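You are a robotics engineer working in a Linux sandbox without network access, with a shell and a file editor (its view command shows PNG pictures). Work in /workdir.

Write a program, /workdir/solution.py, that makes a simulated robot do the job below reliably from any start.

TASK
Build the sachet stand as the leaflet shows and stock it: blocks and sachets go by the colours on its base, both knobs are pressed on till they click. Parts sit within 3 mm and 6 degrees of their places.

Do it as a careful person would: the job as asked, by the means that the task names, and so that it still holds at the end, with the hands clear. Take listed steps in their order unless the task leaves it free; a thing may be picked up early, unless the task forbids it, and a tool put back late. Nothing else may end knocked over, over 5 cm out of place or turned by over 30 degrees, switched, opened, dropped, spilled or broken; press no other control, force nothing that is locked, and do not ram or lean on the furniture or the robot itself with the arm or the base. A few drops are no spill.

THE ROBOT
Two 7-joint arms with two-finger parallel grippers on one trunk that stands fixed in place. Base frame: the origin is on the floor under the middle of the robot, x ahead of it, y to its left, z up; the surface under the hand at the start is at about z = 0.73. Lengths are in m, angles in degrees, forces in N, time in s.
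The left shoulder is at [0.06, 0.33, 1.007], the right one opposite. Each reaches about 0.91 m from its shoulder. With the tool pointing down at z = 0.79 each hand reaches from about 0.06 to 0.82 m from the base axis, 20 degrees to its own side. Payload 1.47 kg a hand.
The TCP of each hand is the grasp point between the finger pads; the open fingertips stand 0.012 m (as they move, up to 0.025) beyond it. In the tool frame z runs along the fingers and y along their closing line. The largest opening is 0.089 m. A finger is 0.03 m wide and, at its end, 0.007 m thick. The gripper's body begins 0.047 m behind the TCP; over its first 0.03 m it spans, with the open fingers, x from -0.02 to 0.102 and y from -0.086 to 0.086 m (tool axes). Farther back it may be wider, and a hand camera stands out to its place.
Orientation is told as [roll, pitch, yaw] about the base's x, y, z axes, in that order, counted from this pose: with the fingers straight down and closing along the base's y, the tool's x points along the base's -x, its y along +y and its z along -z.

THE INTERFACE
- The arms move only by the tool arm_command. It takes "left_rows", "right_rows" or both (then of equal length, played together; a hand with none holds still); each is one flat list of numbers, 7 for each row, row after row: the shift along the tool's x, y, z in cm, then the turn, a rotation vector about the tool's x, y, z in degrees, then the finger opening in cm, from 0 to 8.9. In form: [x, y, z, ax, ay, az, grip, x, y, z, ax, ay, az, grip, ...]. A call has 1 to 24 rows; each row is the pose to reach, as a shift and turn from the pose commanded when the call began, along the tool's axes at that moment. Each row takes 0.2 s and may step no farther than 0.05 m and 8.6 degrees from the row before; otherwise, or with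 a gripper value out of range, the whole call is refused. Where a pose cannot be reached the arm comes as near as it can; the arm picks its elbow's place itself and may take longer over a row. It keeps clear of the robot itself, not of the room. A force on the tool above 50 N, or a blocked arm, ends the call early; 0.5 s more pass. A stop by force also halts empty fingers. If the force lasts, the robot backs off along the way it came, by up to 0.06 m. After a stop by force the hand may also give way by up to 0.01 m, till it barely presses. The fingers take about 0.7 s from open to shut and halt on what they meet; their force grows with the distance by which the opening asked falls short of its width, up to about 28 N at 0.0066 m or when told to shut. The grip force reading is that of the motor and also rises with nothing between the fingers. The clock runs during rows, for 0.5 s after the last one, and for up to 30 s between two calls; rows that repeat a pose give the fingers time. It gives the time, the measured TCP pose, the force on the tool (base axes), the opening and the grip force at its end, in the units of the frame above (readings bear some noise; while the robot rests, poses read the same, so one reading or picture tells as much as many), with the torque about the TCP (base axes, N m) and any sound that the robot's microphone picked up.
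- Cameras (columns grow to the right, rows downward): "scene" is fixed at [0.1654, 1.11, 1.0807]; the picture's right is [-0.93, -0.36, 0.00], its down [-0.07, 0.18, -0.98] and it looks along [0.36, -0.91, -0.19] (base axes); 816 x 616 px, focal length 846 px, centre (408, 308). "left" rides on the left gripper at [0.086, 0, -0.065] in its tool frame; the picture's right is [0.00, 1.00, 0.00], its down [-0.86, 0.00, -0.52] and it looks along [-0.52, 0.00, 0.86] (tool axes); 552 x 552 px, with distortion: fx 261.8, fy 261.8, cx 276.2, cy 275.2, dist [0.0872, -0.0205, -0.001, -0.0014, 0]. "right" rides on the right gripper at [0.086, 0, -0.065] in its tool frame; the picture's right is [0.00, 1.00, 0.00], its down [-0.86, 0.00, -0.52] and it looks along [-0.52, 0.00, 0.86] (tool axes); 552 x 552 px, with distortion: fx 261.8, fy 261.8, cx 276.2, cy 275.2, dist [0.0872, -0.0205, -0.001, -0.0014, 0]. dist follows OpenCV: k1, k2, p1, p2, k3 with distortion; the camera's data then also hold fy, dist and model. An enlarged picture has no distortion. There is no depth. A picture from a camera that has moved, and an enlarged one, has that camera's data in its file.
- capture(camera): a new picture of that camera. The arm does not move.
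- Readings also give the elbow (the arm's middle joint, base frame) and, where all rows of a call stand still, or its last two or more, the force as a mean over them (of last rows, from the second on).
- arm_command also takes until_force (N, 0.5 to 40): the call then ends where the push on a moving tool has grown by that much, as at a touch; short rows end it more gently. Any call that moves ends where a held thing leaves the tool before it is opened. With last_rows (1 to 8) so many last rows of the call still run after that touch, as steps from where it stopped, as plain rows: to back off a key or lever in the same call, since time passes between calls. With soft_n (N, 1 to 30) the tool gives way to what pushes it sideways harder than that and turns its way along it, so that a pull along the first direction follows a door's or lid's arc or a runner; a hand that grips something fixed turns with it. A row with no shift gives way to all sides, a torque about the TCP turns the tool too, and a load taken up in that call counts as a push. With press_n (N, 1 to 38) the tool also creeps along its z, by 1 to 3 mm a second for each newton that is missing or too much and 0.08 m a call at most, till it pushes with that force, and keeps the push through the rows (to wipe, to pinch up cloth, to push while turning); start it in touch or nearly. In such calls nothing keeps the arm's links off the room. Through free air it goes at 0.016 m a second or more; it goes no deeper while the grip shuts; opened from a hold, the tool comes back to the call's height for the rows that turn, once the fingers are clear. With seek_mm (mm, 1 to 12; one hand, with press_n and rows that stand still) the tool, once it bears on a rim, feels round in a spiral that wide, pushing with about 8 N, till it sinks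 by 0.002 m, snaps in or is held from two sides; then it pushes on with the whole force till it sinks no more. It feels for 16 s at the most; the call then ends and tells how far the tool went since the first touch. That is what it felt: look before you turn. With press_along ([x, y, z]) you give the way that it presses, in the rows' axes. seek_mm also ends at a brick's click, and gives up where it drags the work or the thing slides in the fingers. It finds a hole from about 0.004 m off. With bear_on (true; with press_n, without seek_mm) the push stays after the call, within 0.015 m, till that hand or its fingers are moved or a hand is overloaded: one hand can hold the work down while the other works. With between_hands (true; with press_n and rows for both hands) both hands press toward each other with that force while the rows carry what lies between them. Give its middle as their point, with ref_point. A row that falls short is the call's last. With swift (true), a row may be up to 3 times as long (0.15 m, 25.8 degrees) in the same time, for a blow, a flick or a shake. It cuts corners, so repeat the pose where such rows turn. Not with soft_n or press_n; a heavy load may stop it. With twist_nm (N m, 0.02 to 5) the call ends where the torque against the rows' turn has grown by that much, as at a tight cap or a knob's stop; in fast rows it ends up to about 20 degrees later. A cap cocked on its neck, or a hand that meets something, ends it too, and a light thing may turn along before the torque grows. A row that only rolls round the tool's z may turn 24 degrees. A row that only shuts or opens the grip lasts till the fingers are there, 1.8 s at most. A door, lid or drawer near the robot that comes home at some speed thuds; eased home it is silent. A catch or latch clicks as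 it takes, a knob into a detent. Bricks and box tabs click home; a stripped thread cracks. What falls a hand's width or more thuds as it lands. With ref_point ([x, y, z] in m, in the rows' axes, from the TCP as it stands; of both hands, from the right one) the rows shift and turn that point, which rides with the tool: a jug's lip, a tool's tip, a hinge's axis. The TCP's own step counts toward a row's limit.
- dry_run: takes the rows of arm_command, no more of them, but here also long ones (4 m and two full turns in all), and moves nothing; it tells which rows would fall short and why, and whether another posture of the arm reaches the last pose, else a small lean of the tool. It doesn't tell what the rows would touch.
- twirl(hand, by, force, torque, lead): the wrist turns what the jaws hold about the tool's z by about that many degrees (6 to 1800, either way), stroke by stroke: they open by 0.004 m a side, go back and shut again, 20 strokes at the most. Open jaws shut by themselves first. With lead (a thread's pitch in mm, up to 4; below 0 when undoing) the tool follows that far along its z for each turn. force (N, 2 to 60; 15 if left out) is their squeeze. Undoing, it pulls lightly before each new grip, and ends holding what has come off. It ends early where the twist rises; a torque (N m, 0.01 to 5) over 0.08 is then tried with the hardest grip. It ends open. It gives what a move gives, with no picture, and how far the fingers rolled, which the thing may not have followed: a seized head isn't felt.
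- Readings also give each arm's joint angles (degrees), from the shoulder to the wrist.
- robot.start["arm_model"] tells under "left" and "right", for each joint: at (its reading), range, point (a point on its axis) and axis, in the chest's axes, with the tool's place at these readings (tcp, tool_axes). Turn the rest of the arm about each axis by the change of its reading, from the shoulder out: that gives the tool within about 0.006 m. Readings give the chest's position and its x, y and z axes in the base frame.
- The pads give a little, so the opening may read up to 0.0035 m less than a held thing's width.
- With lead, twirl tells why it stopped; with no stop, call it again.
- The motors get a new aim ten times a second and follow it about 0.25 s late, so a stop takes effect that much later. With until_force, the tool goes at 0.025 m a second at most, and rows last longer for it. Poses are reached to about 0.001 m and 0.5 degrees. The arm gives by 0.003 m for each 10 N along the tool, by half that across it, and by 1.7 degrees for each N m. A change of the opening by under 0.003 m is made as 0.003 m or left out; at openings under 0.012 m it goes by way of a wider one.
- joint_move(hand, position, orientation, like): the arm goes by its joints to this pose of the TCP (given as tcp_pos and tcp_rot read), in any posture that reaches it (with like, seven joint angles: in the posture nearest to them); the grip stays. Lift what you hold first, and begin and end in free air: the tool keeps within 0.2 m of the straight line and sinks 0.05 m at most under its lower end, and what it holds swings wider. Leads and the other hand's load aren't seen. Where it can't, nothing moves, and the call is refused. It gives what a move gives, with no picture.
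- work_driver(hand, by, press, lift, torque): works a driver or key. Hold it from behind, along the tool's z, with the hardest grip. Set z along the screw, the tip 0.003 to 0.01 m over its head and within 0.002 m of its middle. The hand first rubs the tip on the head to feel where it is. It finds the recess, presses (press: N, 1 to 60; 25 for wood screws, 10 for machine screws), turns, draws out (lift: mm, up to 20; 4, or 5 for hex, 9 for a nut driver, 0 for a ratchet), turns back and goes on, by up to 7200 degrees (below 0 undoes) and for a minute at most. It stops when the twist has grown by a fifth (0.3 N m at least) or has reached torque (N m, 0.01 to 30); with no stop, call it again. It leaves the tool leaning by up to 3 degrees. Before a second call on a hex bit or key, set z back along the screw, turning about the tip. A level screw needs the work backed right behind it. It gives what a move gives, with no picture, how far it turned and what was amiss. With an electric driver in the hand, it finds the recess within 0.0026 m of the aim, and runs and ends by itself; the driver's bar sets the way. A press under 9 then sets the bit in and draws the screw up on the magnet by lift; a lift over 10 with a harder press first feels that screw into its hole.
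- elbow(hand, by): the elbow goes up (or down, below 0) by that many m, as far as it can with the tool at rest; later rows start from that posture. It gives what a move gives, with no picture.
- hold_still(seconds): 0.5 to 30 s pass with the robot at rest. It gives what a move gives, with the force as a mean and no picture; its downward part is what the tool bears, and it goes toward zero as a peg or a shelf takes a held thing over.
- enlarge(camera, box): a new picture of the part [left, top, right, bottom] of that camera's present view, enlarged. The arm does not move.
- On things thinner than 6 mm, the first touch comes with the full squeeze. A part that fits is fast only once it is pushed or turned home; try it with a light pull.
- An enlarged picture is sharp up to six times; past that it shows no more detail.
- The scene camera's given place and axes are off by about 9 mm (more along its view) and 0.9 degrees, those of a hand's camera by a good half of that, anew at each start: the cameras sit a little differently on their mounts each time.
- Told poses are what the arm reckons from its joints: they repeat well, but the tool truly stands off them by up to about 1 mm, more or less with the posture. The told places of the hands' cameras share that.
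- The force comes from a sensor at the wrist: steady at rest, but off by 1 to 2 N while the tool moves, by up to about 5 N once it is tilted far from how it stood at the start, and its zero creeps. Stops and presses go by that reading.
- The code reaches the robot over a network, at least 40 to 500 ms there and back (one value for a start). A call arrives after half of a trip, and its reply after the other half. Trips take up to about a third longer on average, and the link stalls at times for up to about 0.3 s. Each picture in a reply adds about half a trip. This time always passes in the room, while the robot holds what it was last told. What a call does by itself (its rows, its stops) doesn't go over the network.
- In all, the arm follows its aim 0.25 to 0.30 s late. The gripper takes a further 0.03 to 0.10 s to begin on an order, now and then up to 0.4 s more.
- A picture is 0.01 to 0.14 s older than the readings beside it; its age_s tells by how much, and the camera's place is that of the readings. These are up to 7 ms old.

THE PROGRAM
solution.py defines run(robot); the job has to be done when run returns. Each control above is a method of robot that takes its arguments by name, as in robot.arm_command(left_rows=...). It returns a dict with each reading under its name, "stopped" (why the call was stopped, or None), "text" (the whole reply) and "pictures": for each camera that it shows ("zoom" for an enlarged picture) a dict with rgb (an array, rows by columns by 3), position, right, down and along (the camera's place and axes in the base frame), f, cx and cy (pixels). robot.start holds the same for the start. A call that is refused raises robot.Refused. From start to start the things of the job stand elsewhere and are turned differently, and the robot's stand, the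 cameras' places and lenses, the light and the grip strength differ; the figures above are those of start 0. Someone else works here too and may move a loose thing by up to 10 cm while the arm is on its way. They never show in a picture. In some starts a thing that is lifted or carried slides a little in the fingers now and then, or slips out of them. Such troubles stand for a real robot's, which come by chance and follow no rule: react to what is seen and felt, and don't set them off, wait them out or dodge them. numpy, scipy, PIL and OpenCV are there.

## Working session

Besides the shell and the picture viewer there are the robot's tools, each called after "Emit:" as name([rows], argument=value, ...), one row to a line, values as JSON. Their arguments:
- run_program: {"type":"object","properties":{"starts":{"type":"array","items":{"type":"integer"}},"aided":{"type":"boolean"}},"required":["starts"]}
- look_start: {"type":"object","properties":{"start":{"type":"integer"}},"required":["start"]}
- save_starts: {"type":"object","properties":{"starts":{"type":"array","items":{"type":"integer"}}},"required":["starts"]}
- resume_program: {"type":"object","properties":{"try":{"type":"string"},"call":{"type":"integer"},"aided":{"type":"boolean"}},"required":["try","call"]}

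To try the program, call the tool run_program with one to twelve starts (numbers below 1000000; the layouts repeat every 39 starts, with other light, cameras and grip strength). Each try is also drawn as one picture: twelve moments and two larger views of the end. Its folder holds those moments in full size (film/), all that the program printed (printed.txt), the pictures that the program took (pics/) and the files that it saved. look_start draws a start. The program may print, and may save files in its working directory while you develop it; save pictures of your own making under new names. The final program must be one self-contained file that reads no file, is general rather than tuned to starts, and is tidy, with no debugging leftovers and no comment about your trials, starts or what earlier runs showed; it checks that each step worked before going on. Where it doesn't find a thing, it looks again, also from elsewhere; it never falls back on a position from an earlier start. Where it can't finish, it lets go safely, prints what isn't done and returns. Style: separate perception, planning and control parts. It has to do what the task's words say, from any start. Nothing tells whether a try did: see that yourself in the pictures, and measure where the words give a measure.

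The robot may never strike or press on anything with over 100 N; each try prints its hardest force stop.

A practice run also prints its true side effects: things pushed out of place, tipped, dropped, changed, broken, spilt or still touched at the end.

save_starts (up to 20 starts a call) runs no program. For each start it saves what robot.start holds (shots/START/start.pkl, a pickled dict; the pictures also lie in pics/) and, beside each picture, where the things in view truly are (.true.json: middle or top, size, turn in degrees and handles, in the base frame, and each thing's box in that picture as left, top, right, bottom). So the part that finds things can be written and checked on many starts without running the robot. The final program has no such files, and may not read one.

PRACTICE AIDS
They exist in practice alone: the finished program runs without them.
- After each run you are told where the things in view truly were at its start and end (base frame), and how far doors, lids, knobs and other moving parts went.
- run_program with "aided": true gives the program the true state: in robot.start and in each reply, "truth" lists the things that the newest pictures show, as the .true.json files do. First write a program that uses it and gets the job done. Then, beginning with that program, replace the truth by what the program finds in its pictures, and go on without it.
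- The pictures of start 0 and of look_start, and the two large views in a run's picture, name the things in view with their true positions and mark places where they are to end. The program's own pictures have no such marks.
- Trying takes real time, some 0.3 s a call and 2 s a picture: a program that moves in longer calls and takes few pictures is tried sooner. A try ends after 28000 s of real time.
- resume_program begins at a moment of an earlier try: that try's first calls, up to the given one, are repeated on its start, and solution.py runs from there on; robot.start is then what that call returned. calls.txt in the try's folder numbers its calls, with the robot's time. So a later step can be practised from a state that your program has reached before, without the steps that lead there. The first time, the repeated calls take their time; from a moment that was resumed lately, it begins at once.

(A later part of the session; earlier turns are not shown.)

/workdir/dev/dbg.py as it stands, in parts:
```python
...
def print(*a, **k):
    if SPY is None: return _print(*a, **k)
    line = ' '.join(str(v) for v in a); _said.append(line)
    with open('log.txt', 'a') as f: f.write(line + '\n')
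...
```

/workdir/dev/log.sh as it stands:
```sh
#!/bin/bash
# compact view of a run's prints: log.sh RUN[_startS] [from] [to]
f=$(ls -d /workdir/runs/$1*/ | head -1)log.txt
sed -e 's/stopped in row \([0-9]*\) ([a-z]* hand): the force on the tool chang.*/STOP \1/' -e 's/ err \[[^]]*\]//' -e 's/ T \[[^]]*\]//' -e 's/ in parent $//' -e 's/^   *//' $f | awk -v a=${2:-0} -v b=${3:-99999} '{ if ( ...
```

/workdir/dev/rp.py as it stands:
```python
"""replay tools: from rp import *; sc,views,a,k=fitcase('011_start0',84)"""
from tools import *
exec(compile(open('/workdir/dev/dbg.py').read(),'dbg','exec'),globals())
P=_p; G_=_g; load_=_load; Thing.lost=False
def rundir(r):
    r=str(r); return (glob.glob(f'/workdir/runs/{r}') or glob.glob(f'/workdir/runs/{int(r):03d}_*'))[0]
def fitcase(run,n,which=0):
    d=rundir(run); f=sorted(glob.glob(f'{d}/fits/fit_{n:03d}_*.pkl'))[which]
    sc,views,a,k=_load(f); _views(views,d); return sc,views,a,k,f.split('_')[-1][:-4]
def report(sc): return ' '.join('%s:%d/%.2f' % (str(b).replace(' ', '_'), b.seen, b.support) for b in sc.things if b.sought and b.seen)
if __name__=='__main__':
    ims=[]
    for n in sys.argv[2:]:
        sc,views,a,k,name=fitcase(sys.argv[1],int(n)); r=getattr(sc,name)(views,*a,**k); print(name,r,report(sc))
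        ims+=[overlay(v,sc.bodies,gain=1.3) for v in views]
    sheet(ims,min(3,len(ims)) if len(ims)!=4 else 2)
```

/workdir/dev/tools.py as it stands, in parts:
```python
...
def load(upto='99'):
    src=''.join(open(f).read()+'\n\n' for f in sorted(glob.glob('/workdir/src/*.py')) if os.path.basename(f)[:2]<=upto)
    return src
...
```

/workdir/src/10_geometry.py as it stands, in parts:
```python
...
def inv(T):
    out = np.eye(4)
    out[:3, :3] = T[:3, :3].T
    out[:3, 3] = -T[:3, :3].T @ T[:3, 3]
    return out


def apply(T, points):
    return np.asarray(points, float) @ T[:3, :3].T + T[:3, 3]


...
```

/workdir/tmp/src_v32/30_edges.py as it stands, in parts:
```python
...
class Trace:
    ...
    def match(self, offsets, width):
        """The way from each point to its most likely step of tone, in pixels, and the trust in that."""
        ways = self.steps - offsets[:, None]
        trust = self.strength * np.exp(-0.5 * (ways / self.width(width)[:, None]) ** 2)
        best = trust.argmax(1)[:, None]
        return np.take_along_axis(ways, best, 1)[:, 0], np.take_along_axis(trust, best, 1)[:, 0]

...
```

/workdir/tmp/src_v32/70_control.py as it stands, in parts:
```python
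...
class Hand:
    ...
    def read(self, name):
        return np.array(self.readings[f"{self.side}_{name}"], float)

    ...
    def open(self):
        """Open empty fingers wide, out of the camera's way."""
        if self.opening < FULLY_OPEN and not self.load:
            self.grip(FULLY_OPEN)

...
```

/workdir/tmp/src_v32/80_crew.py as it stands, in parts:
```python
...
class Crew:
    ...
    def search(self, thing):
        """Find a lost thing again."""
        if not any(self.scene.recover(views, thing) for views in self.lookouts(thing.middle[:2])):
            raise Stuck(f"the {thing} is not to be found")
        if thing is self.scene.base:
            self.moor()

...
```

```bash
cd /workdir; dev/log.sh 032_start50 285 470 | cut -c1-200 | head -150
```

```text
fit_286_locate 0.5s rack_of_boards:359/0.74 sign:94/0.89 end_board:257/0.96 side_rail:125/0.98 side_rail:190/0.95 True
at (662.1 323.0 734.7 | -0.1 0.1 0.1) in parent (68.1 -19.1 5.0 | -0.1 0.1 -0.1)
#287 566s l [662.7 323.2 871. ] F [-0.3, 0.3, -0.7] w 0.024  
#288 shut w 6.0 f 22.6 F [-0.3 -0.2 -0.5]
#289 570s l [662.6 322.9 890.7] F [-0.2, 0.1, -2.0] w 0.006  
-- #289 570s insert left tilt 0 open/drop (18, 0) cost 0.2 (0.1s)
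fit_293_measure 2.7s base:515/0.78 end_board:346/0.85 end_board:794/0.89 red_block:215/0.93 green_block:415/0.80 blue_block:64/0.80 True
miss (0.6 0.7 35.3 | -0.3 -0.2 -0.4) hold (0.3 -0.7 0.2 | -0.2 0.2 -0.0) drift (0.7 -0.6 -0.6 | -0.0 -0.0 -0.1) (0.3 0.5 -1.5 | -0.0 0.0 0.0) base (627.2 106.2 730.0 | -0.0 -0.0 85.8)
#294 576s l [634.4 208.2 886.2] F [-0.5, -0.2, -1.5] w 0.006  
fit_298_measure 5.0s base:781/0.71 end_board:355/0.87 end_board:731/0.92 red_block:295/0.97 green_block:642/0.87 blue_block:122/0.87 True
miss (1.0 -0.8 14.8 | -0.1 -0.2 -0.1) hold (0.4 -0.6 0.3 | -0.1 0.3 -0.2) drift (0.9 -0.6 -0.3 | -0.0 -0.0 -0.1) (0.3 0.3 -1.2 | -0.0 -0.0 0.1) base (627.1 106.2 730.0 | -0.0 -0.0 85.7)
#299 583s l [634.2 209.1 872.3] F [-0.9, -0.3, -0.6] w 0.006 STOP 18  
low (0.3 -0.1 0.9 | -0.2 -0.0 -0.0)
fit_304_inspect 2.2s base:592/0.82 end_board:346/0.89 end_board:774/0.89 red_block:160/0.94 green_block:407/0.87 blue_block:64/0.81 True
at (635.1 210.8 736.3 | -0.0 0.0 -4.5) in parent (104.9 -0.1 6.3 | 0.0 0.0 -90.2)
fitted: end board
== #304 587s side rail left tilt 0 w6 bite 9 at (-33 0 56) z(-0.00 0.00 -1.00) open 24 cost 4.8 sites 2 (11.3s)
fit_306_locate 0.2s rack_of_boards:303/0.72 sign:153/0.88 side_rail:197/0.99 side_rail:135/1.00 True
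at (595.1 361.3 734.4 | 0.3 -0.0 0.2) in parent (0.2 18.9 5.0 | 0.3 0.0 0.1)
fit_308_locate 0.1s rack_of_boards:254/0.87 sign:153/0.90 side_rail:192/0.99 side_rail:111/0.97 True
at (594.4 361.1 734.3 | -0.1 -0.0 0.2) in parent (-0.0 18.8 5.0 | -0.0 0.0 0.0)
#309 599s l [562.1 360.9 791.8] F [-0.5, -0.2, -1.1] w 0.024  
#310 shut w 6.0 f 22.5 F [-0.4 -0.2 -1. ]
#311 603s l [561.9 361.  846.4] F [-0.2, -0.4, -1.5] w 0.006  
-- #311 603s insert left tilt 0 open/drop (13, 3) cost 2.1 (0.3s)
fit_316_measure 3.2s base:692/0.73 end_board:411/0.85 end_board:272/0.89 side_rail:792/0.90 red_block:344/0.85 green_block:353/0.85 blue_block:152/0.78 True
miss (-3.0 -0.2 78.2 | -2.4 0.4 -0.2) hold (-3.6 -0.3 -3.4 | -2.6 -0.6 -0.0) drift (0.8 -0.2 -0.2 | 0.1 0.1 -0.0) (-0.2 -0.2 -1.2 | -0.0 0.1 0.0) base (628.2 105.8 730.0 | -0.0 -0.0 85.8)
#317 615s l [584.9  78.4 854. ] F [-0.7, -0.3, -1.8] w 0.006  
fit_323_measure 3.3s base:903/0.75 end_board:565/0.85 end_board:222/0.88 side_rail:961/0.93 red_block:439/0.79 green_block:466/0.92 blue_block:131/0.89 True
miss (0.8 0.4 54.0 | 0.1 -0.1 -0.2) hold (-3.4 -0.5 -2.9 | -2.3 -0.2 -0.2) drift (0.9 0.3 0.2 | 0.2 -0.0 0.1) (0.4 -0.2 -1.2 | 0.0 -0.0 -0.1) base (628.3 105.9 730.0 | -0.0 -0.0 85.8)
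#324 621s l [585.4  77.8 850.8] F [-0.9, 0.0, -1.2] w 0.006 STOP 8 ( 
low (0.2 -0.1 50.8 | 0.1 -0.1 -0.2)
#325 622s l [584.5  78.3 849.5] F [-1.2, 0.0, -0.8] w 0.006 STOP 6 ( 
low (0.3 0.6 49.5 | 0.1 -0.1 0.2)
#326 624s l [584.9  76.7 849.1] F [-1.1, -0.2, -0.7] w 0.006 STOP 4 ( 
low (-0.3 0.6 49.1 | 0.1 -0.0 0.1)
#327 626s l [585.6  77.7 849.1] F [-1.5, 0.1, -0.9] w 0.006 STOP 5 ( 
low (-0.8 0.6 49.0 | 0.4 0.1 0.0)
#328 627s l [585.1  78.4 847.9] F [-0.9, 0.0, 0.1] w 0.006 STOP 5 ( 
low (1.0 -0.8 47.9 | -0.1 -0.1 0.0)
#329 629s l [585.9  76.9 847.7] F [-2.7, -0.3, 0.6] w 0.006 STOP 4 ( 
low (-0.2 0.5 47.7 | 0.2 -0.0 -0.2)
#330 630s l [585.5  79.8 846.9] F [-0.8, -0.2, -1.0] w 0.006 STOP 4 ( 
low (0.9 -0.4 46.9 | 0.1 -0.0 -0.2)
#331 632s l [585.   75.9 846.7] F [-0.7, -0.1, -1.6] w 0.006 STOP 3 ( 
low (-0.5 -0.4 46.7 | 0.1 -0.0 -0.2)
#332 634s l [586.2  78.5 837.4] F [-3.1, -0.2, 0.0] w 0.006 STOP 6 ( 
low (0.3 0.9 37.4 | 0.2 -0.1 0.1)
#333 635s l [584.5  77.9 833.2] F [-0.7, -0.3, -1.9] w 0.006 STOP 5 ( 
low (-0.6 -1.1 33.0 | -0.4 0.2 0.1)
fit_340_measure 2.7s base:974/0.70 end_board:564/0.87 end_board:249/0.86 side_rail:1203/0.94 red_block:451/0.84 green_block:497/0.92 blue_block:169/0.76 True
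miss (-0.8 2.0 56.1 | 1.2 0.6 -0.4) hold (-4.9 -1.2 -3.9 | -0.5 -0.7 0.3) drift (0.7 -0.2 -0.8 | 0.1 -0.0 -0.0) (-0.4 -0.1 -1.3 | 0.0 0.1 0.1) base (629.1 105.3 730.0 | -0.0 -0.0 86.0)
#341 642s l [585.6  77.6 851.1] F [-1.0, -0.1, -1.5] w 0.006 STOP 4 ( 
low (-1.5 1.9 52.2 | 0.7 0.1 -0.6)
#342 643s l [586.1  78.5 851.1] F [-3.4, -0.1, 0.2] w 0.0064 STOP 4 ( 
low (-0.2 1.2 52.2 | -0.3 0.1 -0.2)
#343 645s l [587.8  79.7 851.4] F [-3.0, 0.0, 0.0] w 0.0064 STOP 5 ( 
low (-0.2 -0.6 52.4 | 0.0 0.3 0.1)
#344 647s l [588.3  78.6 849.9] F [-2.0, -0.1, -0.5] w 0.0064 STOP 7 ( 
low (0.5 -1.4 51.1 | 0.1 -0.0 0.2)
#345 649s l [588.5  79.9 848.6] F [-2.6, -0.2, -0.2] w 0.0064 STOP 6 ( 
low (0.9 -0.4 49.8 | -0.4 -0.1 0.3)
#346 651s l [586.6  79.4 846.3] F [-1.9, -0.3, 0.7] w 0.006 STOP 6 ( 
low (0.1 -0.6 47.5 | -0.5 -0.2 0.3)
#347 652s l [586.8  78.9 846.7] F [-1.6, 0.1, -0.6] w 0.006 STOP 2 ( 
low (1.2 1.1 47.9 | 0.1 -0.0 0.2)
#348 653s l [588.3  78.6 848.6] F [-2.6, -0.2, 0.2] w 0.0064 STOP 4 ( 
low (-1.5 -0.2 49.8 | 0.4 -0.1 -0.1)
#349 656s l [585.3  79.3 829. ] F [-1.1, 0.1, -1.9] w 0.006 STOP 11  
low (0.6 0.3 30.0 | -0.3 0.3 0.0)
#350 657s l [585.8  78.4 829.1] F [-0.4, -0.1, -1.5] w 0.006 STOP 2 ( 
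low (-0.3 2.9 30.1 | -0.1 0.3 0.0)
fit_357_measure 2.6s base:977/0.62 end_board:555/0.88 end_board:255/0.85 side_rail:943/0.96 red_block:458/0.82 green_block:499/0.93 blue_block:168/0.75 True
miss (1.8 1.6 52.8 | 0.7 0.4 -0.4) hold (-3.8 -0.5 -2.9 | 0.1 -1.0 -0.3) drift (1.1 -0.1 -0.1 | 0.2 0.0 0.1) (0.2 -0.2 -1.8 | -0.1 0.0 -0.1) base (630.5 105.2 730.0 | -0.0 -0.0 86.7)
#358 664s l [586.9  76.3 850.7] F [-1.5, 0.0, -1.5] w 0.006 STOP 7 ( 
low (-0.4 0.9 50.5 | 0.1 0.3 0.1)
#359 667s l [586.4  77.6 846.8] F [-0.9, -0.1, -1.5] w 0.006 STOP 7 ( 
low (0.8 0.6 46.9 | 0.0 -0.2 -0.1)
#360 669s l [586.9  75.1 831.2] F [-2.0, 0.0, -1.7] w 0.006 STOP 8 ( 
low (-0.2 1.2 31.3 | 0.4 -0.1 -0.1)
#361 670s l [587.3  76.8 823.4] F [-3.7, 0.3, -0.1] w 0.006 STOP 5 ( 
low (-0.6 1.4 23.5 | 0.4 -0.1 -0.1)
#362 672s l [587.   76.6 823. ] F [-4.2, 0.4, 0.2] w 0.006 STOP 4 ( 
low (0.5 -1.0 23.0 | -0.4 0.0 0.2)
#363 673s l [588.   75.8 822.8] F [-3.9, 0.4, 0.2] w 0.006 STOP 3 ( 
low (0.1 1.4 22.8 | 0.2 0.1 0.2)
#364 674s l [588.2  76.6 822.8] F [-2.6, -1.1, -0.9] w 0.006 STOP 3 ( 
low (-1.6 -0.8 22.8 | 0.2 0.1 0.2)
#365 676s l [587.9  76.2 822.8] F [-1.0, -0.3, -1.7] w 0.006 STOP 3 ( 
low (1.5 -1.1 22.7 | -0.2 0.1 0.2)
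#366 677s l [588.5  75.9 823.1] F [-3.6, 0.2, -0.5] w 0.006 STOP 3 ( 
low (-1.2 1.6 23.2 | 0.4 -0.2 -0.0)
#367 678s l [587.7  77.7 822.9] F [-0.9, -0.2, -1.1] w 0.006 STOP 4 ( 
low (0.4 -2.4 22.8 | -0.3 0.1 0.1)
the side rail does not go in
-- #369 682s hand_over left gives w6 bite 9 at (-30 -0 53) z(0.02 -0.00 -1.00), taken w6 bite 24 at (133 0 38) z(-0.26 0.00 -0.97) at (455.5 46.9 986.7 | 19.2 -28.1 -89.2) (0.6s)
fit_375_gauge 0.7s side_rail:575/0.93 True
hold (1.0 -1.1 8.2 | 0.2 4.0 0.0) drift (0.3 -1.0 0.2 | 0.2 -0.0 -0.2)
fit_378_gauge 0.7s side_rail:565/0.97 True
hold (2.0 -1.1 6.4 | 0.2 3.7 0.1) drift (0.3 -1.0 0.3 | 0.3 -0.0 -0.2)
#379 701s r [ 427.6  -87.1 1034.5] F [0.1, 0.2, -0.6] w 0.0204  
#380 shut w 6.0 f 22.1 F [-0.2  0.2 -0.6]
-- #385 718s insert right tilt 15 open/drop (18, 0) cost 1.0 (0.0s)
fit_389_measure 1.2s base:542/0.68 end_board:436/0.87 end_board:445/0.85 side_rail:809/0.98 red_block:206/0.99 green_block:162/0.94 blue_block:200/0.90 True
miss (-6.8 -2.0 79.4 | 0.9 4.5 0.4) hold (-2.4 -0.6 6.5 | 0.6 -4.4 -0.6) drift (0.1 0.6 0.2 | -0.0 -0.0 -0.0) (-0.5 0.7 -0.7 | -0.1 -0.1 -0.0) base (630.7 104.2 730.0 | -0.0 -0.0 86.9)
#390 724s r [582.  -28.2 844.5] F [-0.1, 0.4, -0.9] w 0.006  
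fit_396_measure 1.6s base:681/0.75 end_board:457/0.86 end_board:555/0.88 side_rail:871/0.98 red_block:234/0.95 green_block:152/0.97 blue_block:182/0.88 True
miss (-0.2 0.9 54.5 | 0.0 -0.2 -0.1) hold (-2.6 -0.7 6.6 | 0.6 -4.4 -0.5) drift (0.1 0.6 0.1 | -0.0 0.0 -0.0) (-0.7 0.4 -0.6 | -0.1 -0.1 0.1) base (631.1 104.1 730.0 | -0.0 -0.0 86.9)
#397 733s r [581.5 -28.1 789.7] F [-0.3, 0.1, -0.6] w 0.006  
#398 734s r [581.4 -28.1 789.7] F [-0.3, 0.3, -0.4] w 0.006 STOP 4 ( 
low (-0.3 -0.0 0.1 | 0.1 -0.0 0.0)
fit_403_inspect 0.8s base:560/0.82 end_board:394/0.90 end_board:568/0.84 side_rail:740/0.90 red_block:111/0.91 green_block:99/0.81 blue_block:55/0.80 True
at (589.0 106.4 745.6 | 0.3 -0.4 -93.2) in parent (0.2 42.5 15.6 | 0.1 0.7 179.8)
fitted: side rail
== #403 738s side rail left tilt 0 w6 bite 9 at (-33 0 56) z(-0.00 0.00 -1.00) open 24 cost 4.9 sites 2 (0.8s)
fit_407_locate 0.1s rack_of_boards:350/0.79 sign:56/0.93 side_rail:199/1.00 True
at (594.2 399.3 734.3 | 0.1 -0.0 0.2) in parent (-0.2 56.9 5.0 | 0.1 0.0 0.0)
fit_409_locate 0.1s rack_of_boards:319/0.80 sign:103/0.89 side_rail:192/1.00 True
at (594.2 399.1 734.3 | 0.0 -0.1 0.2) in parent (-0.2 56.9 5.0 | 0.1 0.0 0.0)
#410 754s l [561.7 398.8 791.1] F [-0.6, -0.4, -1.3] w 0.0236  
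#411 shut w 6.0 f 22.3 F [-0.8 -0.5 -1.1]
#412 758s l [562.2 398.5 845.4] F [-0.5, -0.3, -1.6] w 0.006  
-- #412 758s insert left tilt 0 open/drop (13, 3) cost 2.2 (0.1s)
#413 760s l [569.8 383.7 977.6] F [-0.8, -0.2, -1.4] w 0.0 STOP 6 (left hand): the held thing left the tool; the commanded pose is now the measured o {'heard': 'thud'}
the side rail slipped out of the fingers
-- #413 760s search side rail from [602.37 381.18 940.36] (0.0s)
fit_431_recover 7.4s  True
at (604.8 421.8 733.0 | 3.3 125.7 125.7)
== #431 778s side rail left tilt 15 w40 bite 2 at (75 28 20) z(0.26 -0.97 0.00) open 47 cost 18.1 sites 1 (0.6s)
fit_433_locate 0.0s side_rail:180/0.87 True
at (605.6 421.9 732.9 | 3.3 125.7 125.7)
fit_435_locate 0.0s side_rail:162/0.94 True
at (605.6 421.9 732.7 | 3.2 125.8 125.8)
#436 792s l [531.9 445.6 762.4] F [-0.3, -0.1, -1.5] w 0.0467  
#437 794s l [531.  445.7 760.6] F [-0.6, 0.1, -0.8] w 0.0467 STOP 5 ( 
#439 shut w 40.0 f 23.5 F [-0.3 -1.4  1.2]
#440 799s l [531.6 445.4 814.7] F [-0.7, -0.1, -2.0] w 0.04  
-- #440 799s hand_over left gives w40 bite 2 at (75 28 20) z(0.26 -0.97 0.00), taken w6 bite 14 at (0 0 -11) z(-0.00 0.00 1.00) at (462.5 -15.8 1048.2 | -15.4 128.8 57.0) (1.5s)
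fit_445_gauge 0.5s side_rail:485/0.95 True
hold (-1.8 -0.9 0.9 | -0.9 -0.4 0.0) drift (-0.2 0.1 -0.2 | -0.0 -0.0 0.0)
fit_448_gauge 0.4s side_rail:462/0.94 True
hold (-1.8 -0.9 0.9 | -1.2 -0.4 0.1) drift (-0.4 0.7 -0.2 | -0.0 -0.0 0.0)
#449 814s r [ 456.9  -23.9 1050.2] F [-0.3, 0.4, -0.7] w 0.0196  
#450 shut w 6.0 f 22.2 F [-0.6  1.8 -0.9]
-- #455 827s hand_over right gives w6 bite 14 at (0 0 -11) z(-0.00 0.00 1.00), taken w6 bite 9 at (-33 0 56) z(-0.00 0.00 -1.00) at (426.6 -23.6 1044.5 | -59.2 -76.0 -80.4) (0.3s)
REFUSED joint_move it found no way there; nothing moved
the right arm has no free way
-- #456 829s hand_over right gives w6 bite 14 at (0 0 -11) z(-0.00 0.00 1.00), taken w6 bite 9 at (-33 0 56) z(-0.00 0.00 -1.00) at (426.6 -23.6 1044.5 | -59.2 -76.0 -80.4) (0.3s)
REFUSED joint_move it found no way there; nothing moved
the right arm has no free way
```

```bash
cd /workdir; cat dev/t17.py; ls runs | wc -l; du -sh runs; df -h . | tail -1; cat > dev/t24.py <<'E'
from rp import *
import re
rows=[]
for d in sorted(glob.glob('/workdir/runs/0*_start*')):
    n=int(d.split('/')[-1][:3])
    if n<int(sys.argv[1]) or not os.path.exists(d+'/log.txt'): continue
    L=open(d+'/log.txt').read().split('\n')
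    for i,l in enumerate(L):
        m=re.match(r'-- #(\d+) \d+s insert (\w+)',l)
        if not m: continue
        j=i+1
        while j<len(L) and not L[j].startswith(('--','==')): j+=1
        blk=L[i+1:j]
        f=d+'/state_%03d.pkl'%int(m[1])
        if not os.path.exists(f): continue
        try: b=load_(f)
        except Exception as e: continue
        h=[h for h in b.hands if h.side==m[2]][0]
        if h.load is None or h.load.kind.name!=sys.argv[2]: continue
        c=apply(inv(h.taken.T),h.load.shape.corners)
        holds=[re.search(r'hold \(([^)]*)\)',x)[1] for x in blk if ' miss ' in x]
        lows=[float(re.search(r'low \(([^|]*)\|',x)[1].split()[2]) for x in blk if x.strip().startswith('low')]
        print(d.split('/')[-1],m[1],m[2][0],'w%d b%d x[%4.0f %4.0f]'%(h.taken.width,h.taken.bite,c[:,0].min(),c[:,0].max()),'tilt',re.search(r'tilt (\d+)',l)[1],'lows',len(lows),'|',holds[min(1,len(holds)-1)] if holds else '')
E
./py dev/t24.py 29 "side rail" | sort -k6,6 -k7,7 | cut -c1-120
```

```text
import re,glob,sys,numpy as np
num=r'\(([-\d. ]+)\| ([-\d. ]+)\)'
for d in sorted(sum((glob.glob(f'/workdir/runs/{r}_*') for r in sys.argv[1:]),[])):
    cur=None; rows=[]
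    for l in open(d+'/log.txt'):
        if l.startswith('=='): cur=dict(name=l.split()[3]+' '+l.split()[4],call=l.split()[1],ev=[]); rows.append(cur)
        elif cur is None: continue
        elif '_measure' in l: n=l.split()[0][4:7]
        elif l.strip().startswith('miss'):
            h=re.findall(num,l)[1]; cur['ev'].append(('m',n,np.array((h[0]+h[1]).split(),float)))
        elif l.strip().startswith('low'):
            h=re.findall(num,l)[0]; cur['ev'].append(('l',None,float(h[0].split()[2])))
    for r in rows:
        ms=[e for e in r['ev'] if e[0]=='m']
        jump=any(np.linalg.norm((a[2]-b[2])[[0,2]])>2.5 for a,b in zip(ms,ms[1:]))
        if jump or len(ms)>2: print(d.split('/')[-1],r['call'],r['name'],' '.join('%s(%.0f %.0f %.0f°)'%(e[1],e[2][0],e[2][2],e[2][4]) if e[0]=='m' else 'L%.0f'%e[2] for e in r['ev'])[:200])
95
8.7G	runs
/dev/vda        252G   11G   71G  13% /
029_start14 303 l w6 b16 x[  -2  249] tilt 15 lows 1 | 0.6 -0.5 -0.3 | 1.0 -0.2 -0.3
029_start14 327 l w6 b16 x[  -2  249] tilt 15 lows 1 | -0.5 -0.4 -0.4 | 0.9 -0.2 -0.2
029_start15 305 l w6 b16 x[  -2  249] tilt 15 lows 1 | -0.8 -0.3 0.6 | 1.1 -0.2 0.0
029_start15 330 l w6 b16 x[  -2  249] tilt 15 lows 1 | -0.7 -0.4 0.3 | 1.6 -0.3 0.2
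029_start18 358 l w6 b16 x[  -2  249] tilt 15 lows 1 | -0.4 -0.6 0.6 | 1.1 0.1 0.1
029_start19 334 l w6 b16 x[  -2  249] tilt 15 lows 1 | -0.5 -0.7 -0.1 | 1.2 -0.1 -0.1
029_start21 388 l w6 b16 x[  -2  249] tilt 15 lows 1 | -0.9 -0.1 0.9 | 1.2 -0.2 -0.1
031_start28 323 l w6 b16 x[  -2  249] tilt 15 lows 1 | -0.2 -0.5 0.5 | 0.8 -0.1 -0.2
032_start38 352 l w6 b16 x[  -2  249] tilt 15 lows 1 | 0.4 -0.9 -0.6 | 1.1 0.0 0.0
032_start40 431 l w6 b16 x[  -2  249] tilt 15 lows 1 | -0.8 0.6 0.3 | 0.9 -0.1 -0.1
032_start41 308 l w6 b16 x[  -2  249] tilt 15 lows 1 | -0.5 -0.0 0.3 | 0.4 -0.1 0.1
032_start44 387 l w6 b16 x[  -4  243] tilt 20 lows 1 | -0.9 -0.3 -0.3 | 0.6 -0.2 -0.2
029_start16 330 l w6 b9 x[ -92  158] tilt 0 lows 1 | 0.1 -0.5 -0.1 | -0.2 0.1 -0.1
029_start21 362 l w6 b9 x[ -92  158] tilt 0 lows 1 | 0.3 0.1 -0.8 | -0.7 -0.1 0.1
029_start23 306 l w6 b9 x[ -92  158] tilt 0 lows 1 | 0.7 -0.6 0.4 | -0.5 -0.2 -0.3
029_start23 331 l w6 b9 x[ -92  158] tilt 0 lows 1 | 0.1 -0.5 -0.1 | -1.2 -0.2 -0.4
029_start24 295 l w6 b9 x[ -92  158] tilt 0 lows 1 | 0.1 -0.9 -0.7 | -0.6 -0.1 -0.1
029_start24 319 l w6 b9 x[ -92  158] tilt 0 lows 1 | 1.0 -0.9 -0.0 | 0.2 -3.4 -0.0
029_start25 291 l w6 b9 x[ -92  158] tilt 0 lows 1 | 2.3 -0.6 -0.3 | -0.9 0.2 -0.0
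031_start26 322 l w6 b9 x[ -92  158] tilt 0 lows 1 | 1.9 -1.2 -0.7 | -1.0 0.1 -0.2
031_start26 346 l w6 b9 x[ -92  158] tilt 0 lows 2 | -0.3 -1.0 -0.6 | 0.2 0.0 -0.2
031_start27 329 l w6 b9 x[ -92  158] tilt 0 lows 1 | -1.0 -0.6 0.3 | -0.9 -0.0 -0.2
031_start28 298 l w6 b9 x[ -92  158] tilt 0 lows 1 | -0.3 -0.5 -1.3 | -0.2 -0.2 -0.1
031_start30 430 l w6 b9 x[ -92  158] tilt 0 lows 1 | -0.3 -0.4 0.3 | 0.6 -0.3 -0.1
031_start31 292 l w6 b9 x[ -92  158] tilt 0 lows 1 | 0.2 -0.3 0.9 | -0.3 -4.2 0.0
031_start31 317 l w6 b9 x[ -92  158] tilt 0 lows 2 | -0.1 -0.6 -0.1 | 0.8 0.1 0.0
031_start33 344 l w6 b9 x[ -92  158] tilt 0 lows 20 | 1.5 -0.2 -2.1 | 1.0 0.0 0.3
031_start34 298 l w6 b9 x[ -92  158] tilt 0 lows 1 | -1.0 -0.6 0.3 | 0.5 -0.0 0.1
031_start34 325 l w6 b14 x[ -92  158] tilt 0 lows 1 | -1.0 -0.6 0.4 | 0.4 -0.1 0.0
031_start35 301 l w6 b9 x[ -92  158] tilt 0 lows 1 | -0.2 -0.1 0.2 | 0.2 -0.2 -0.1
031_start35 326 l w6 b9 x[ -92  158] tilt 0 lows 1 | 0.2 -0.0 -0.1 | 0.4 0.1 -0.1
032_start39 291 l w6 b9 x[ -92  158] tilt 0 lows 1 | 0.4 -0.1 -0.7 | -0.4 -0.1 -0.1
032_start39 317 l w6 b9 x[ -92  158] tilt 0 lows 1 | -0.0 0.0 -0.7 | 0.5 -0.3 -0.0
032_start44 361 l w6 b9 x[ -92  158] tilt 0 lows 1 | 0.1 -0.3 -1.4 | -0.5 -0.4 -0.1
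032_start45 299 l w6 b9 x[ -92  158] tilt 0 lows 1 | 0.9 -0.2 -2.1 | -0.3 -0.2 0.0
032_start45 326 l w6 b9 x[ -92  158] tilt 0 lows 1 | 0.7 -0.0 -1.1 | 0.6 0.2 -0.1
032_start46 301 l w6 b9 x[ -92  158] tilt 0 lows 16 | -2.4 -0.7 -5.0 | -1.3 -0.6 0.2
032_start49 333 l w6 b9 x[ -92  158] tilt 0 lows 1 | 0.7 -0.3 -1.5 | -0.6 0.3 -0.1
032_start50 311 l w6 b9 x[ -92  158] tilt 0 lows 30 | -3.4 -0.5 -2.9 | -2.3 -0.2 -0.2
032_start50 412 l w6 b9 x[ -92  158] tilt 0 lows 0 | 
029_start16 305 l w6 b9 x[ -93  159] tilt 5 lows 1 | 0.3 -0.2 -0.6 | -1.3 -0.0 -0.2
029_start17 299 l w6 b9 x[ -93  159] tilt 5 lows 1 | 1.2 -0.3 0.2 | -0.6 -0.2 -0.2
029_start17 324 l w6 b9 x[ -93  159] tilt 5 lows 1 | -0.0 -0.4 0.8 | 0.5 -2.1 -0.2
029_start20 288 l w6 b14 x[ -93  159] tilt 5 lows 1 | 0.2 -0.5 1.0 | -0.0 -3.3 0.0
029_start20 313 l w6 b14 x[ -93  159] tilt 5 lows 1 | -1.7 -0.5 -1.5 | -0.5 0.2 -0.0
029_start22 287 l w6 b9 x[ -93  159] tilt 5 lows 1 | 0.4 -0.3 -0.9 | 0.5 0.3 0.0
029_start22 335 l w6 b9 x[ -93  159] tilt 5 lows 1 | 0.2 -0.4 -0.2 | -0.1 -0.2 0.1
031_start27 353 l w6 b14 x[ -93  159] tilt 5 lows 1 | -0.0 -0.6 1.3 | 0.2 -1.5 -0.1
031_start36 291 l w6 b9 x[ -93  159] tilt 5 lows 1 | 0.7 0.1 -0.7 | 0.4 -0.4 0.1
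031_start36 317 l w6 b9 x[ -93  159] tilt 5 lows 1 | 0.3 -0.0 0.6 | -0.5 -0.1 0.0
031_start37 304 l w6 b14 x[ -93  159] tilt 5 lows 1 | 0.6 -0.4 -0.3 | 0.0 0.1 0.0
031_start37 331 l w6 b14 x[ -93  159] tilt 5 lows 1 | 0.9 -0.3 -1.6 | 0.7 -0.1 -0.0
032_start46 346 l w6 b14 x[ -93  159] tilt 5 lows 1 | -0.3 -0.6 -0.7 | 1.8 -0.2 0.0
029_start18 333 l w6 b9 x[-158   92] tilt 0 lows 1 | 0.4 -0.5 0.0 | 1.1 -0.2 -0.0
029_start19 309 l w6 b14 x[-158   92] tilt 0 lows 1 | -0.6 -0.6 0.2 | -0.0 -0.1 -0.1
031_start29 302 l w6 b9 x[-158   92] tilt 0 lows 1 | -0.1 -0.3 -0.0 | -0.4 -0.1 0.0
031_start33 317 l w6 b9 x[-158   92] tilt 0 lows 1 | 0.3 -0.9 -0.2 | -1.0 0.1 -0.1
032_start38 326 l w6 b9 x[-158   92] tilt 0 lows 1 | 0.4 -0.8 -0.2 | -0.3 0.3 -0.0
032_start42 297 l w6 b9 x[-158   92] tilt 0 lows 1 | 0.2 -0.6 -1.4 | -0.8 -0.1 -0.0
032_start42 323 l w6 b9 x[-158   92] tilt 0 lows 1 | -0.5 -0.6 0.6 | -1.0 -0.1 -0.0
032_start43 299 l w6 b9 x[-158   92] tilt 0 lows 1 | -0.8 -0.4 0.1 | -0.3 -0.1 -0.0
032_start50 501 l w6 b9 x[-158   92] tilt 0 lows 0 | -2.6 -0.6 -4.8 | -0.2 10.4 -0.2
032_start50 537 l w6 b9 x[-158   92] tilt 0 lows 1 | 2.0 -0.8 -0.9 | -0.1 -1.6 -0.2
029_start25 316 l w6 b14 x[-159   93] tilt 5 lows 1 | 0.6 -0.6 -0.6 | 0.2 -0.0 -0.0
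031_start29 327 l w6 b14 x[-159   93] tilt 5 lows 1 | -0.1 -0.4 0.4 | 0.3 0.3 0.0
031_start30 405 l w6 b9 x[-159   93] tilt 5 lows 1 | -0.6 -0.4 -1.1 | -0.2 -0.2 -0.1
031_start32 314 l w6 b9 x[-159   93] tilt 5 lows 1 | 0.1 0.4 -1.1 | 0.8 -0.1 0.1
031_start32 339 l w6 b9 x[-159   93] tilt 5 lows 1 | -0.7 0.4 0.3 | 0.1 0.2 0.2
032_start43 324 l w6 b14 x[-159   93] tilt 5 lows 1 | -0.6 -0.4 0.0 | 0.2 -0.3 0.0
032_start40 457 l w6 b16 x[-236    6] tilt 25 lows 1 | -0.4 -0.3 -0.1 | -1.2 0.2 0.1
032_start41 347 r w6 b24 x[-249    2] tilt 15 lows 1 | 0.4 0.1 0.8 | 1.0 -0.3 -0.3
032_start49 373 r w6 b24 x[-249    2] tilt 15 lows 1 | -0.5 0.4 -0.5 | 1.3 0.4 -0.2
032_start50 385 r w6 b24 x[-249    2] tilt 15 lows 1 | -2.6 -0.7 6.6 | 0.6 -4.4 -0.5
```

```bash
cd /workdir; ./py dev/t24.py 29 "top bar" | sort -k6,6 -k7,7 | cut -c1-120; ./py dev/t24.py 29 "end board" | awk '{for(i=1;i<=NF;i++) if($i=="lows" && $(i+1)>1) print}' | cut -c1-120;  ./py dev/t24.py 29 "end board" | wc -l; ./py dev/t24.py 29 "sign" | awk '{for(i=1;i<=NF;i++) if($i=="lows" && $(i+1)>1) print}' | cut -c1-120; echo; ./py dev/t24.py 29 "knob" | awk '{for(i=1;i<=NF;i++) if($i=="lows" && $(i+1)>1) print}' | cut -c1-120; echo;  ./py dev/t24.py 29 "block" | awk '{for(i=1;i<=NF;i++) if($i=="lows" && $(i+1)>1) print}' | cut -c1-120
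```

```text
032_start50 588 l w30 b10 x[ -92  156] tilt 10 lows 1 | -1.9 -0.7 0.6 | -0.3 0.1 0.0
029_start21 443 r w30 b10 x[-122  122] tilt 15 lows 1 | -0.1 -0.3 -0.0 | -0.4 0.4 -0.1
031_start28 351 r w30 b10 x[-122  122] tilt 15 lows 1 | -0.1 -0.5 0.0 | -0.8 0.2 -0.2
032_start49 400 r w30 b10 x[-122  122] tilt 15 lows 1 | -0.5 -0.2 -0.3 | -0.5 0.1 -0.2
031_start26 372 l w30 b10 x[-124  124] tilt 10 lows 1 | -2.4 -1.1 -1.0 | 0.3 0.0 -0.2
031_start27 377 l w30 b10 x[-124  124] tilt 10 lows 1 | 0.1 -0.5 0.6 | 0.6 0.1 0.0
032_start38 377 l w30 b10 x[-124  124] tilt 10 lows 1 | -0.4 -0.8 -0.0 | 0.4 0.2 0.2
032_start41 372 r w30 b10 x[-124  124] tilt 10 lows 1 | -1.0 -0.4 -0.1 | 0.7 -0.0 -0.1
029_start14 351 l w30 b10 x[-125  125] tilt 0 lows 2 | 0.7 -0.4 -1.5 | -0.0 0.0 -0.1
029_start15 358 r w30 b10 x[-125  125] tilt 0 lows 1 | 0.2 -0.3 -0.4 | 0.7 0.1 -0.0
029_start16 360 r w30 b10 x[-125  125] tilt 0 lows 1 | -0.4 -0.2 -0.9 | -0.9 -0.1 0.0
029_start17 353 r w30 b10 x[-125  125] tilt 0 lows 1 | -0.3 -0.4 -0.3 | -0.3 -0.0 -0.1
029_start18 408 l w30 b10 x[-125  125] tilt 0 lows 1 | -0.4 -0.5 -0.0 | 0.3 0.4 0.0
029_start19 362 r w30 b10 x[-125  125] tilt 5 lows 1 | -0.1 -0.6 -1.1 | -0.6 0.3 -0.2
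029_start20 340 l w30 b10 x[-125  125] tilt 0 lows 1 | -0.7 -0.7 -0.8 | 0.4 0.1 -0.0
029_start22 384 r w30 b10 x[-125  125] tilt 0 lows 1 | -0.3 0.2 -0.7 | -0.8 0.2 0.1
029_start23 358 l w30 b10 x[-125  125] tilt 0 lows 1 | -2.0 -0.5 0.8 | 0.2 -0.1 -0.2
029_start24 344 l w30 b10 x[-125  125] tilt 0 lows 1 | 2.6 -1.0 2.3 | -0.0 -0.0 -0.0
029_start25 346 r w30 b10 x[-125  125] tilt 0 lows 1 | 0.1 0.6 -0.6 | -0.5 0.2 -0.1
031_start29 379 r w30 b10 x[-125  125] tilt 5 lows 1 | 0.4 -0.3 -1.0 | -0.4 0.2 -0.1
031_start30 458 r w30 b10 x[-125  125] tilt 0 lows 1 | -1.0 -0.4 -0.1 | 0.6 -0.3 0.0
031_start31 345 r w30 b10 x[-125  125] tilt 0 lows 1 | 0.5 -0.1 -0.4 | -0.5 0.1 -0.1
031_start32 368 r w30 b10 x[-125  125] tilt 0 lows 1 | -0.3 0.5 0.5 | -0.7 0.1 0.1
031_start33 393 l w30 b10 x[-125  125] tilt 0 lows 4 | -0.6 -0.7 -0.3 | 0.1 -0.1 0.0
031_start34 355 r w30 b10 x[-125  125] tilt 0 lows 1 | -0.2 -0.3 0.8 | -0.4 -0.1 -0.1
031_start35 350 l w30 b10 x[-125  125] tilt 5 lows 1 | 0.1 -0.0 -0.2 | 0.2 0.2 0.1
031_start36 346 r w30 b10 x[-125  125] tilt 0 lows 1 | 0.6 -0.2 -0.9 | -0.9 0.3 -0.3
031_start36 390 l w30 b10 x[-125  125] tilt 5 lows 11 | 3.4 -0.2 1.0 | -0.5 0.2 0.1
031_start37 359 l w30 b10 x[-125  125] tilt 0 lows 1 | -0.2 -0.4 0.1 | 0.4 -0.2 -0.1
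032_start39 342 l w30 b10 x[-125  125] tilt 0 lows 1 | 0.2 0.0 -0.1 | 0.1 0.1 -0.0
032_start40 487 r w30 b10 x[-125  125] tilt 5 lows 1 | -1.8 -0.4 0.3 | 0.5 -0.0 -0.1
032_start42 353 r w30 b10 x[-125  125] tilt 0 lows 1 | 1.7 -0.7 0.3 | -0.6 0.0 0.0
032_start43 353 r w30 b10 x[-125  125] tilt 0 lows 1 | -0.6 -0.0 0.5 | -0.6 0.1 0.1
032_start45 351 l w30 b10 x[-125  125] tilt 0 lows 1 | -0.3 -0.0 -0.5 | -0.0 0.1 -0.1
032_start46 371 l w30 b10 x[-125  125] tilt 0 lows 1 | 0.1 -0.6 0.5 | 0.0 0.1 -0.1
032_start44 416 r w30 b10 x[-138  106] tilt 15 lows 1 | 0.1 -0.1 0.6 | 0.7 -0.2 -0.2
029_start14 279 l w6 b52 x[ -55   55] tilt 0 lows 3 | 0.6 -0.7 -0.1 | 0.2 -0.0 0.5
029_start15 257 r w6 b40 x[ -83   37] tilt 25 lows 2 | -0.2 -0.2 0.3 | -0.0 0.1 -0.4
029_start16 256 r w6 b40 x[ -93   27] tilt 20 lows 3 | -0.0 -0.1 0.3 | -0.0 -0.2 -0.3
029_start18 293 l w6 b52 x[ -55   55] tilt 0 lows 14 | 0.8 -0.2 -1.4 | -0.4 -0.6 -0.7
029_start23 261 l w6 b52 x[ -59   55] tilt 5 lows 2 | -0.2 -0.4 0.5 | -0.2 -0.2 -0.6
031_start27 306 l w6 b52 x[ -59   55] tilt 5 lows 2 | 0.3 -0.4 -0.1 | -0.1 0.1 -0.1
031_start28 253 l w6 b40 x[ -93   27] tilt 20 lows 2 | -0.3 -0.4 -0.2 | 0.0 -0.3 -0.2
031_start29 279 l w6 b52 x[ -55   55] tilt 0 lows 2 | 0.4 -0.2 -1.2 | -0.3 -0.2 -0.4
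031_start30 310 l w14 b14 x[  -8  135] tilt 60 lows 30 | -0.5 -0.6 -0.5 | -0.6 -0.0 -0.1
031_start30 377 r w6 b30 x[ -81   63] tilt 40 lows 2 | -1.4 -0.3 0.0 | -0.1 -0.2 0.0
031_start35 277 l w6 b52 x[ -55   55] tilt 0 lows 3 | 0.5 0.1 0.5 | -0.3 -0.1 -0.6
031_start37 259 l w6 b52 x[ -55   55] tilt 0 lows 2 | 0.9 -0.4 -1.2 | -0.1 0.1 -0.2
73
031_start32 459 l w4 b26 x[ -45   45] tilt 0 lows 2 | 0.5 -0.1 -1.1 | 0.1 -0.2 0.7
031_start33 480 l w4 b26 x[ -45   45] tilt 0 lows 2 | 0.1 -1.0 -0.8 | 0.1 0.1 0.4
032_start50 672 l w4 b26 x[ -47   47] tilt 5 lows 3 | 1.5 0.6 -0.2 | -0.2 0.1 0.3

029_start14 376 l w26 b14 x[  -5   21] tilt 0 lows 2 | -0.7 -0.4 0.5 | 0.0 -0.8 -0.0
029_start15 412 r w26 b14 x[ -26    4] tilt 20 lows 2 | -0.6 -0.3 -0.8 | 0.1 -1.1 0.1
029_start16 385 r w26 b14 x[  -5   21] tilt 0 lows 2 | -0.3 -0.1 -0.4 | -0.1 -0.7 -0.0
029_start18 460 r w26 b14 x[  -5   21] tilt 0 lows 3 | -0.4 -0.5 -0.2 | 0.1 -1.1 -0.0
029_start20 394 l w26 b14 x[  -5   21] tilt 0 lows 2 | -0.3 -0.6 -0.6 | -0.1 -0.5 -0.0
029_start21 467 r w26 b14 x[  -5   21] tilt 0 lows 3 | -0.2 -0.2 0.5 | 0.2 -0.9 -0.0
029_start24 371 l w26 b14 x[  -5   21] tilt 0 lows 3 | -1.0 -0.9 -1.0 | 0.1 -0.8 -0.0
029_start25 370 r w26 b14 x[  -5   21] tilt 0 lows 3 | 0.9 0.6 -0.8 | 0.1 -0.9 0.0
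031_start26 434 l w26 b11 x[ -19   11] tilt 20 lows 2 | 0.9 -1.1 -0.5 | -0.1 -0.7 -0.0
031_start29 405 r w26 b14 x[  -6   22] tilt 5 lows 3 | -0.9 -0.3 0.0 | 0.1 -0.9 -0.0
031_start31 369 r w26 b14 x[  -6   22] tilt 5 lows 3 | -1.3 -0.1 -0.3 | 0.1 -1.0 0.0
031_start32 392 r w26 b14 x[  -5   21] tilt 0 lows 4 | -1.8 0.5 0.6 | 0.3 -0.7 0.0
031_start35 378 r w26 b14 x[  -5   21] tilt 0 lows 2 | -0.9 0.0 1.2 | 0.1 -0.8 0.0
031_start36 434 r w26 b14 x[  -5   21] tilt 0 lows 3 | -0.1 0.0 -0.2 | 0.4 -1.3 0.0
031_start36 466 r w26 b14 x[  -5   21] tilt 0 lows 2 | -0.3 0.1 -0.1 | 0.2 -1.0 0.0
032_start40 511 r w26 b14 x[  -5   21] tilt 0 lows 3 | -1.4 -0.6 1.3 | -0.1 -1.1 -0.0
032_start42 378 r w26 b14 x[  -5   21] tilt 0 lows 3 | -0.0 -0.7 -0.6 | 0.4 -1.2 -0.0
032_start45 379 r w26 b11 x[  -6   22] tilt 10 lows 3 | -0.4 -0.2 -0.1 | 0.2 -0.6 0.0

029_start14 63 r w74 b26 x[ -26   26] tilt 0 lows 3 | 0.6 -0.2 0.5 | 0.4 0.0 0.4
029_start15 87 r w74 b26 x[ -27   27] tilt 5 lows 2 | -0.8 -0.3 7.3 | 0.1 -0.1 0.1
029_start16 66 r w74 b14 x[ -40   20] tilt 15 lows 2 | -0.7 0.1 0.3 | -0.1 -0.1 -0.1
029_start17 87 r w74 b26 x[ -27   27] tilt 5 lows 2 | 0.3 -0.5 0.1 | 0.1 -0.0 0.4
029_start18 42 r w74 b26 x[ -26   26] tilt 0 lows 2 | 0.3 -0.5 -0.3 | 0.4 0.2 0.1
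029_start18 87 r w74 b26 x[ -31   31] tilt 20 lows 2 | -1.0 -0.5 5.6 | 0.1 -0.0 0.2
029_start19 40 r w74 b26 x[ -27   27] tilt 5 lows 3 | 0.3 -0.8 1.3 | -0.1 0.3 0.1
029_start19 64 r w74 b26 x[ -26   26] tilt 0 lows 4 | 1.3 -0.8 -0.1 | 0.0 0.1 0.5
029_start19 89 r w74 b26 x[ -29   29] tilt 10 lows 2 | 0.0 -0.7 -0.7 | 0.3 0.2 0.3
029_start20 61 r w74 b26 x[ -29   29] tilt 10 lows 3 | -0.1 -0.2 -0.5 | 0.3 0.1 0.2
029_start21 39 r w52 b26 x[ -38   38] tilt 5 lows 3 | 1.0 -0.2 0.2 | 0.0 -0.1 -0.0
029_start21 63 r w74 b26 x[ -29   29] tilt 10 lows 4 | -1.2 -0.3 5.9 | 0.2 0.5 0.3
029_start23 43 r w74 b26 x[ -26   26] tilt 0 lows 2 | -0.1 -0.8 0.9 | 0.3 -0.3 0.5
029_start24 64 r w74 b14 x[ -27   27] tilt 5 lows 2 | -0.0 -0.7 0.1 | 0.3 0.2 0.0
031_start26 39 r w74 b26 x[ -27   27] tilt 5 lows 2 | 0.3 -0.4 0.6 | 0.1 0.3 0.1
031_start26 62 r w74 b26 x[ -30   30] tilt 15 lows 2 | 0.2 -0.4 -0.7 | 0.3 -0.0 0.3
031_start30 41 r w74 b26 x[ -26   26] tilt 0 lows 3 | -0.1 -0.4 0.1 | -0.3 0.1 0.0
031_start30 65 r w74 b26 x[ -26   26] tilt 0 lows 2 | 0.6 -0.6 -0.8 | -0.1 0.0 0.0
031_start30 89 r w74 b26 x[ -26   26] tilt 0 lows 2 | -0.1 -0.5 -0.3 | -0.0 -0.0 -0.2
031_start31 61 r w74 b20 x[ -29   29] tilt 10 lows 3 | -0.9 -0.1 0.0 | 0.2 0.1 0.4
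031_start33 65 r w74 b20 x[  -5   49] tilt 5 lows 2 | 0.2 -0.9 -0.5 | 0.1 0.1 0.2
031_start34 40 r w74 b26 x[ -26   26] tilt 0 lows 3 | 0.6 -0.3 0.2 | 0.2 0.4 0.1
031_start34 65 r w74 b26 x[ -26   26] tilt 0 lows 2 | 0.5 -0.4 -0.5 | 0.3 0.1 0.2
031_start34 89 r w74 b26 x[ -26   26] tilt 0 lows 2 | 0.3 -0.4 0.1 | 0.2 0.5 0.4
031_start35 40 r w74 b26 x[ -26   26] tilt 0 lows 2 | -0.6 -0.0 0.4 | 0.3 -0.2 0.4
031_start35 88 r w52 b14 x[ -51   31] tilt 20 lows 3 | -0.9 -0.0 -0.1 | -0.1 0.3 0.1
031_start36 63 r w74 b26 x[ -26   26] tilt 0 lows 3 | -0.2 -0.4 -0.2 | -0.4 -0.1 -0.6
032_start38 42 r w52 b26 x[ -38   38] tilt 5 lows 2 | 0.3 -0.8 0.6 | -0.4 0.2 -0.1
032_start38 65 r w74 b26 x[ -30   30] tilt 15 lows 2 | -0.1 -0.4 0.3 | -0.1 0.1 0.1
032_start38 90 r w52 b14 x[ -41   41] tilt 30 lows 2 | -0.0 -0.8 -0.1 | -0.1 0.1 0.1
032_start39 62 r w74 b26 x[ -26   26] tilt 0 lows 2 | 0.7 -0.5 -0.9 | 0.3 0.1 0.4
032_start39 85 r w74 b26 x[ -30   30] tilt 15 lows 3 | -0.4 -0.4 -0.0 | 0.5 -0.0 0.4
032_start40 40 r w74 b26 x[ -26   26] tilt 0 lows 2 | 0.2 -0.5 1.2 | -0.3 0.1 -0.4
032_start41 62 r w74 b26 x[ -27   27] tilt 5 lows 4 | -0.5 -0.3 -0.2 | 0.1 -0.0 0.0
032_start42 39 r w74 b26 x[ -26   26] tilt 0 lows 2 | -0.2 -0.8 -0.1 | -0.1 0.4 -0.3
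032_start43 63 r w74 b26 x[ -26   26] tilt 0 lows 2 | -0.2 -0.1 -0.2 | 0.4 0.1 0.3
032_start44 61 r w74 b26 x[ -29   29] tilt 10 lows 2 | 0.3 -0.4 -0.6 | 0.4 0.1 0.5
032_start44 84 r w74 b14 x[ -31   31] tilt 20 lows 2 | 0.8 -0.3 0.0 | -0.1 0.4 0.4
032_start45 63 r w74 b20 x[ -29   29] tilt 10 lows 2 | 0.5 -0.3 0.7 | 0.0 0.1 0.2
032_start45 88 r w74 b26 x[ -27   27] tilt 5 lows 2 | 0.7 -0.3 1.0 | -0.2 0.1 0.1
032_start46 43 r w74 b26 x[ -26   26] tilt 0 lows 2 | 0.1 -0.3 0.1 | 0.1 0.4 -0.0
032_start46 66 r w74 b26 x[ -27   27] tilt 5 lows 2 | 0.9 -0.3 0.1 | 0.3 0.2 0.4
032_start49 64 r w74 b26 x[ -29   29] tilt 10 lows 2 | -0.2 -0.2 -0.1 | 0.2 0.2 -0.0
032_start52 40 r w74 b26 x[ -29   29] tilt 10 lows 2 | 0.9 -0.6 0.0 | 0.2 0.2 0.3
032_start52 88 r w74 b20 x[ -32   32] tilt 35 lows 2 | -0.8 -0.6 0.1 | 0.4 -0.1 0.1
```

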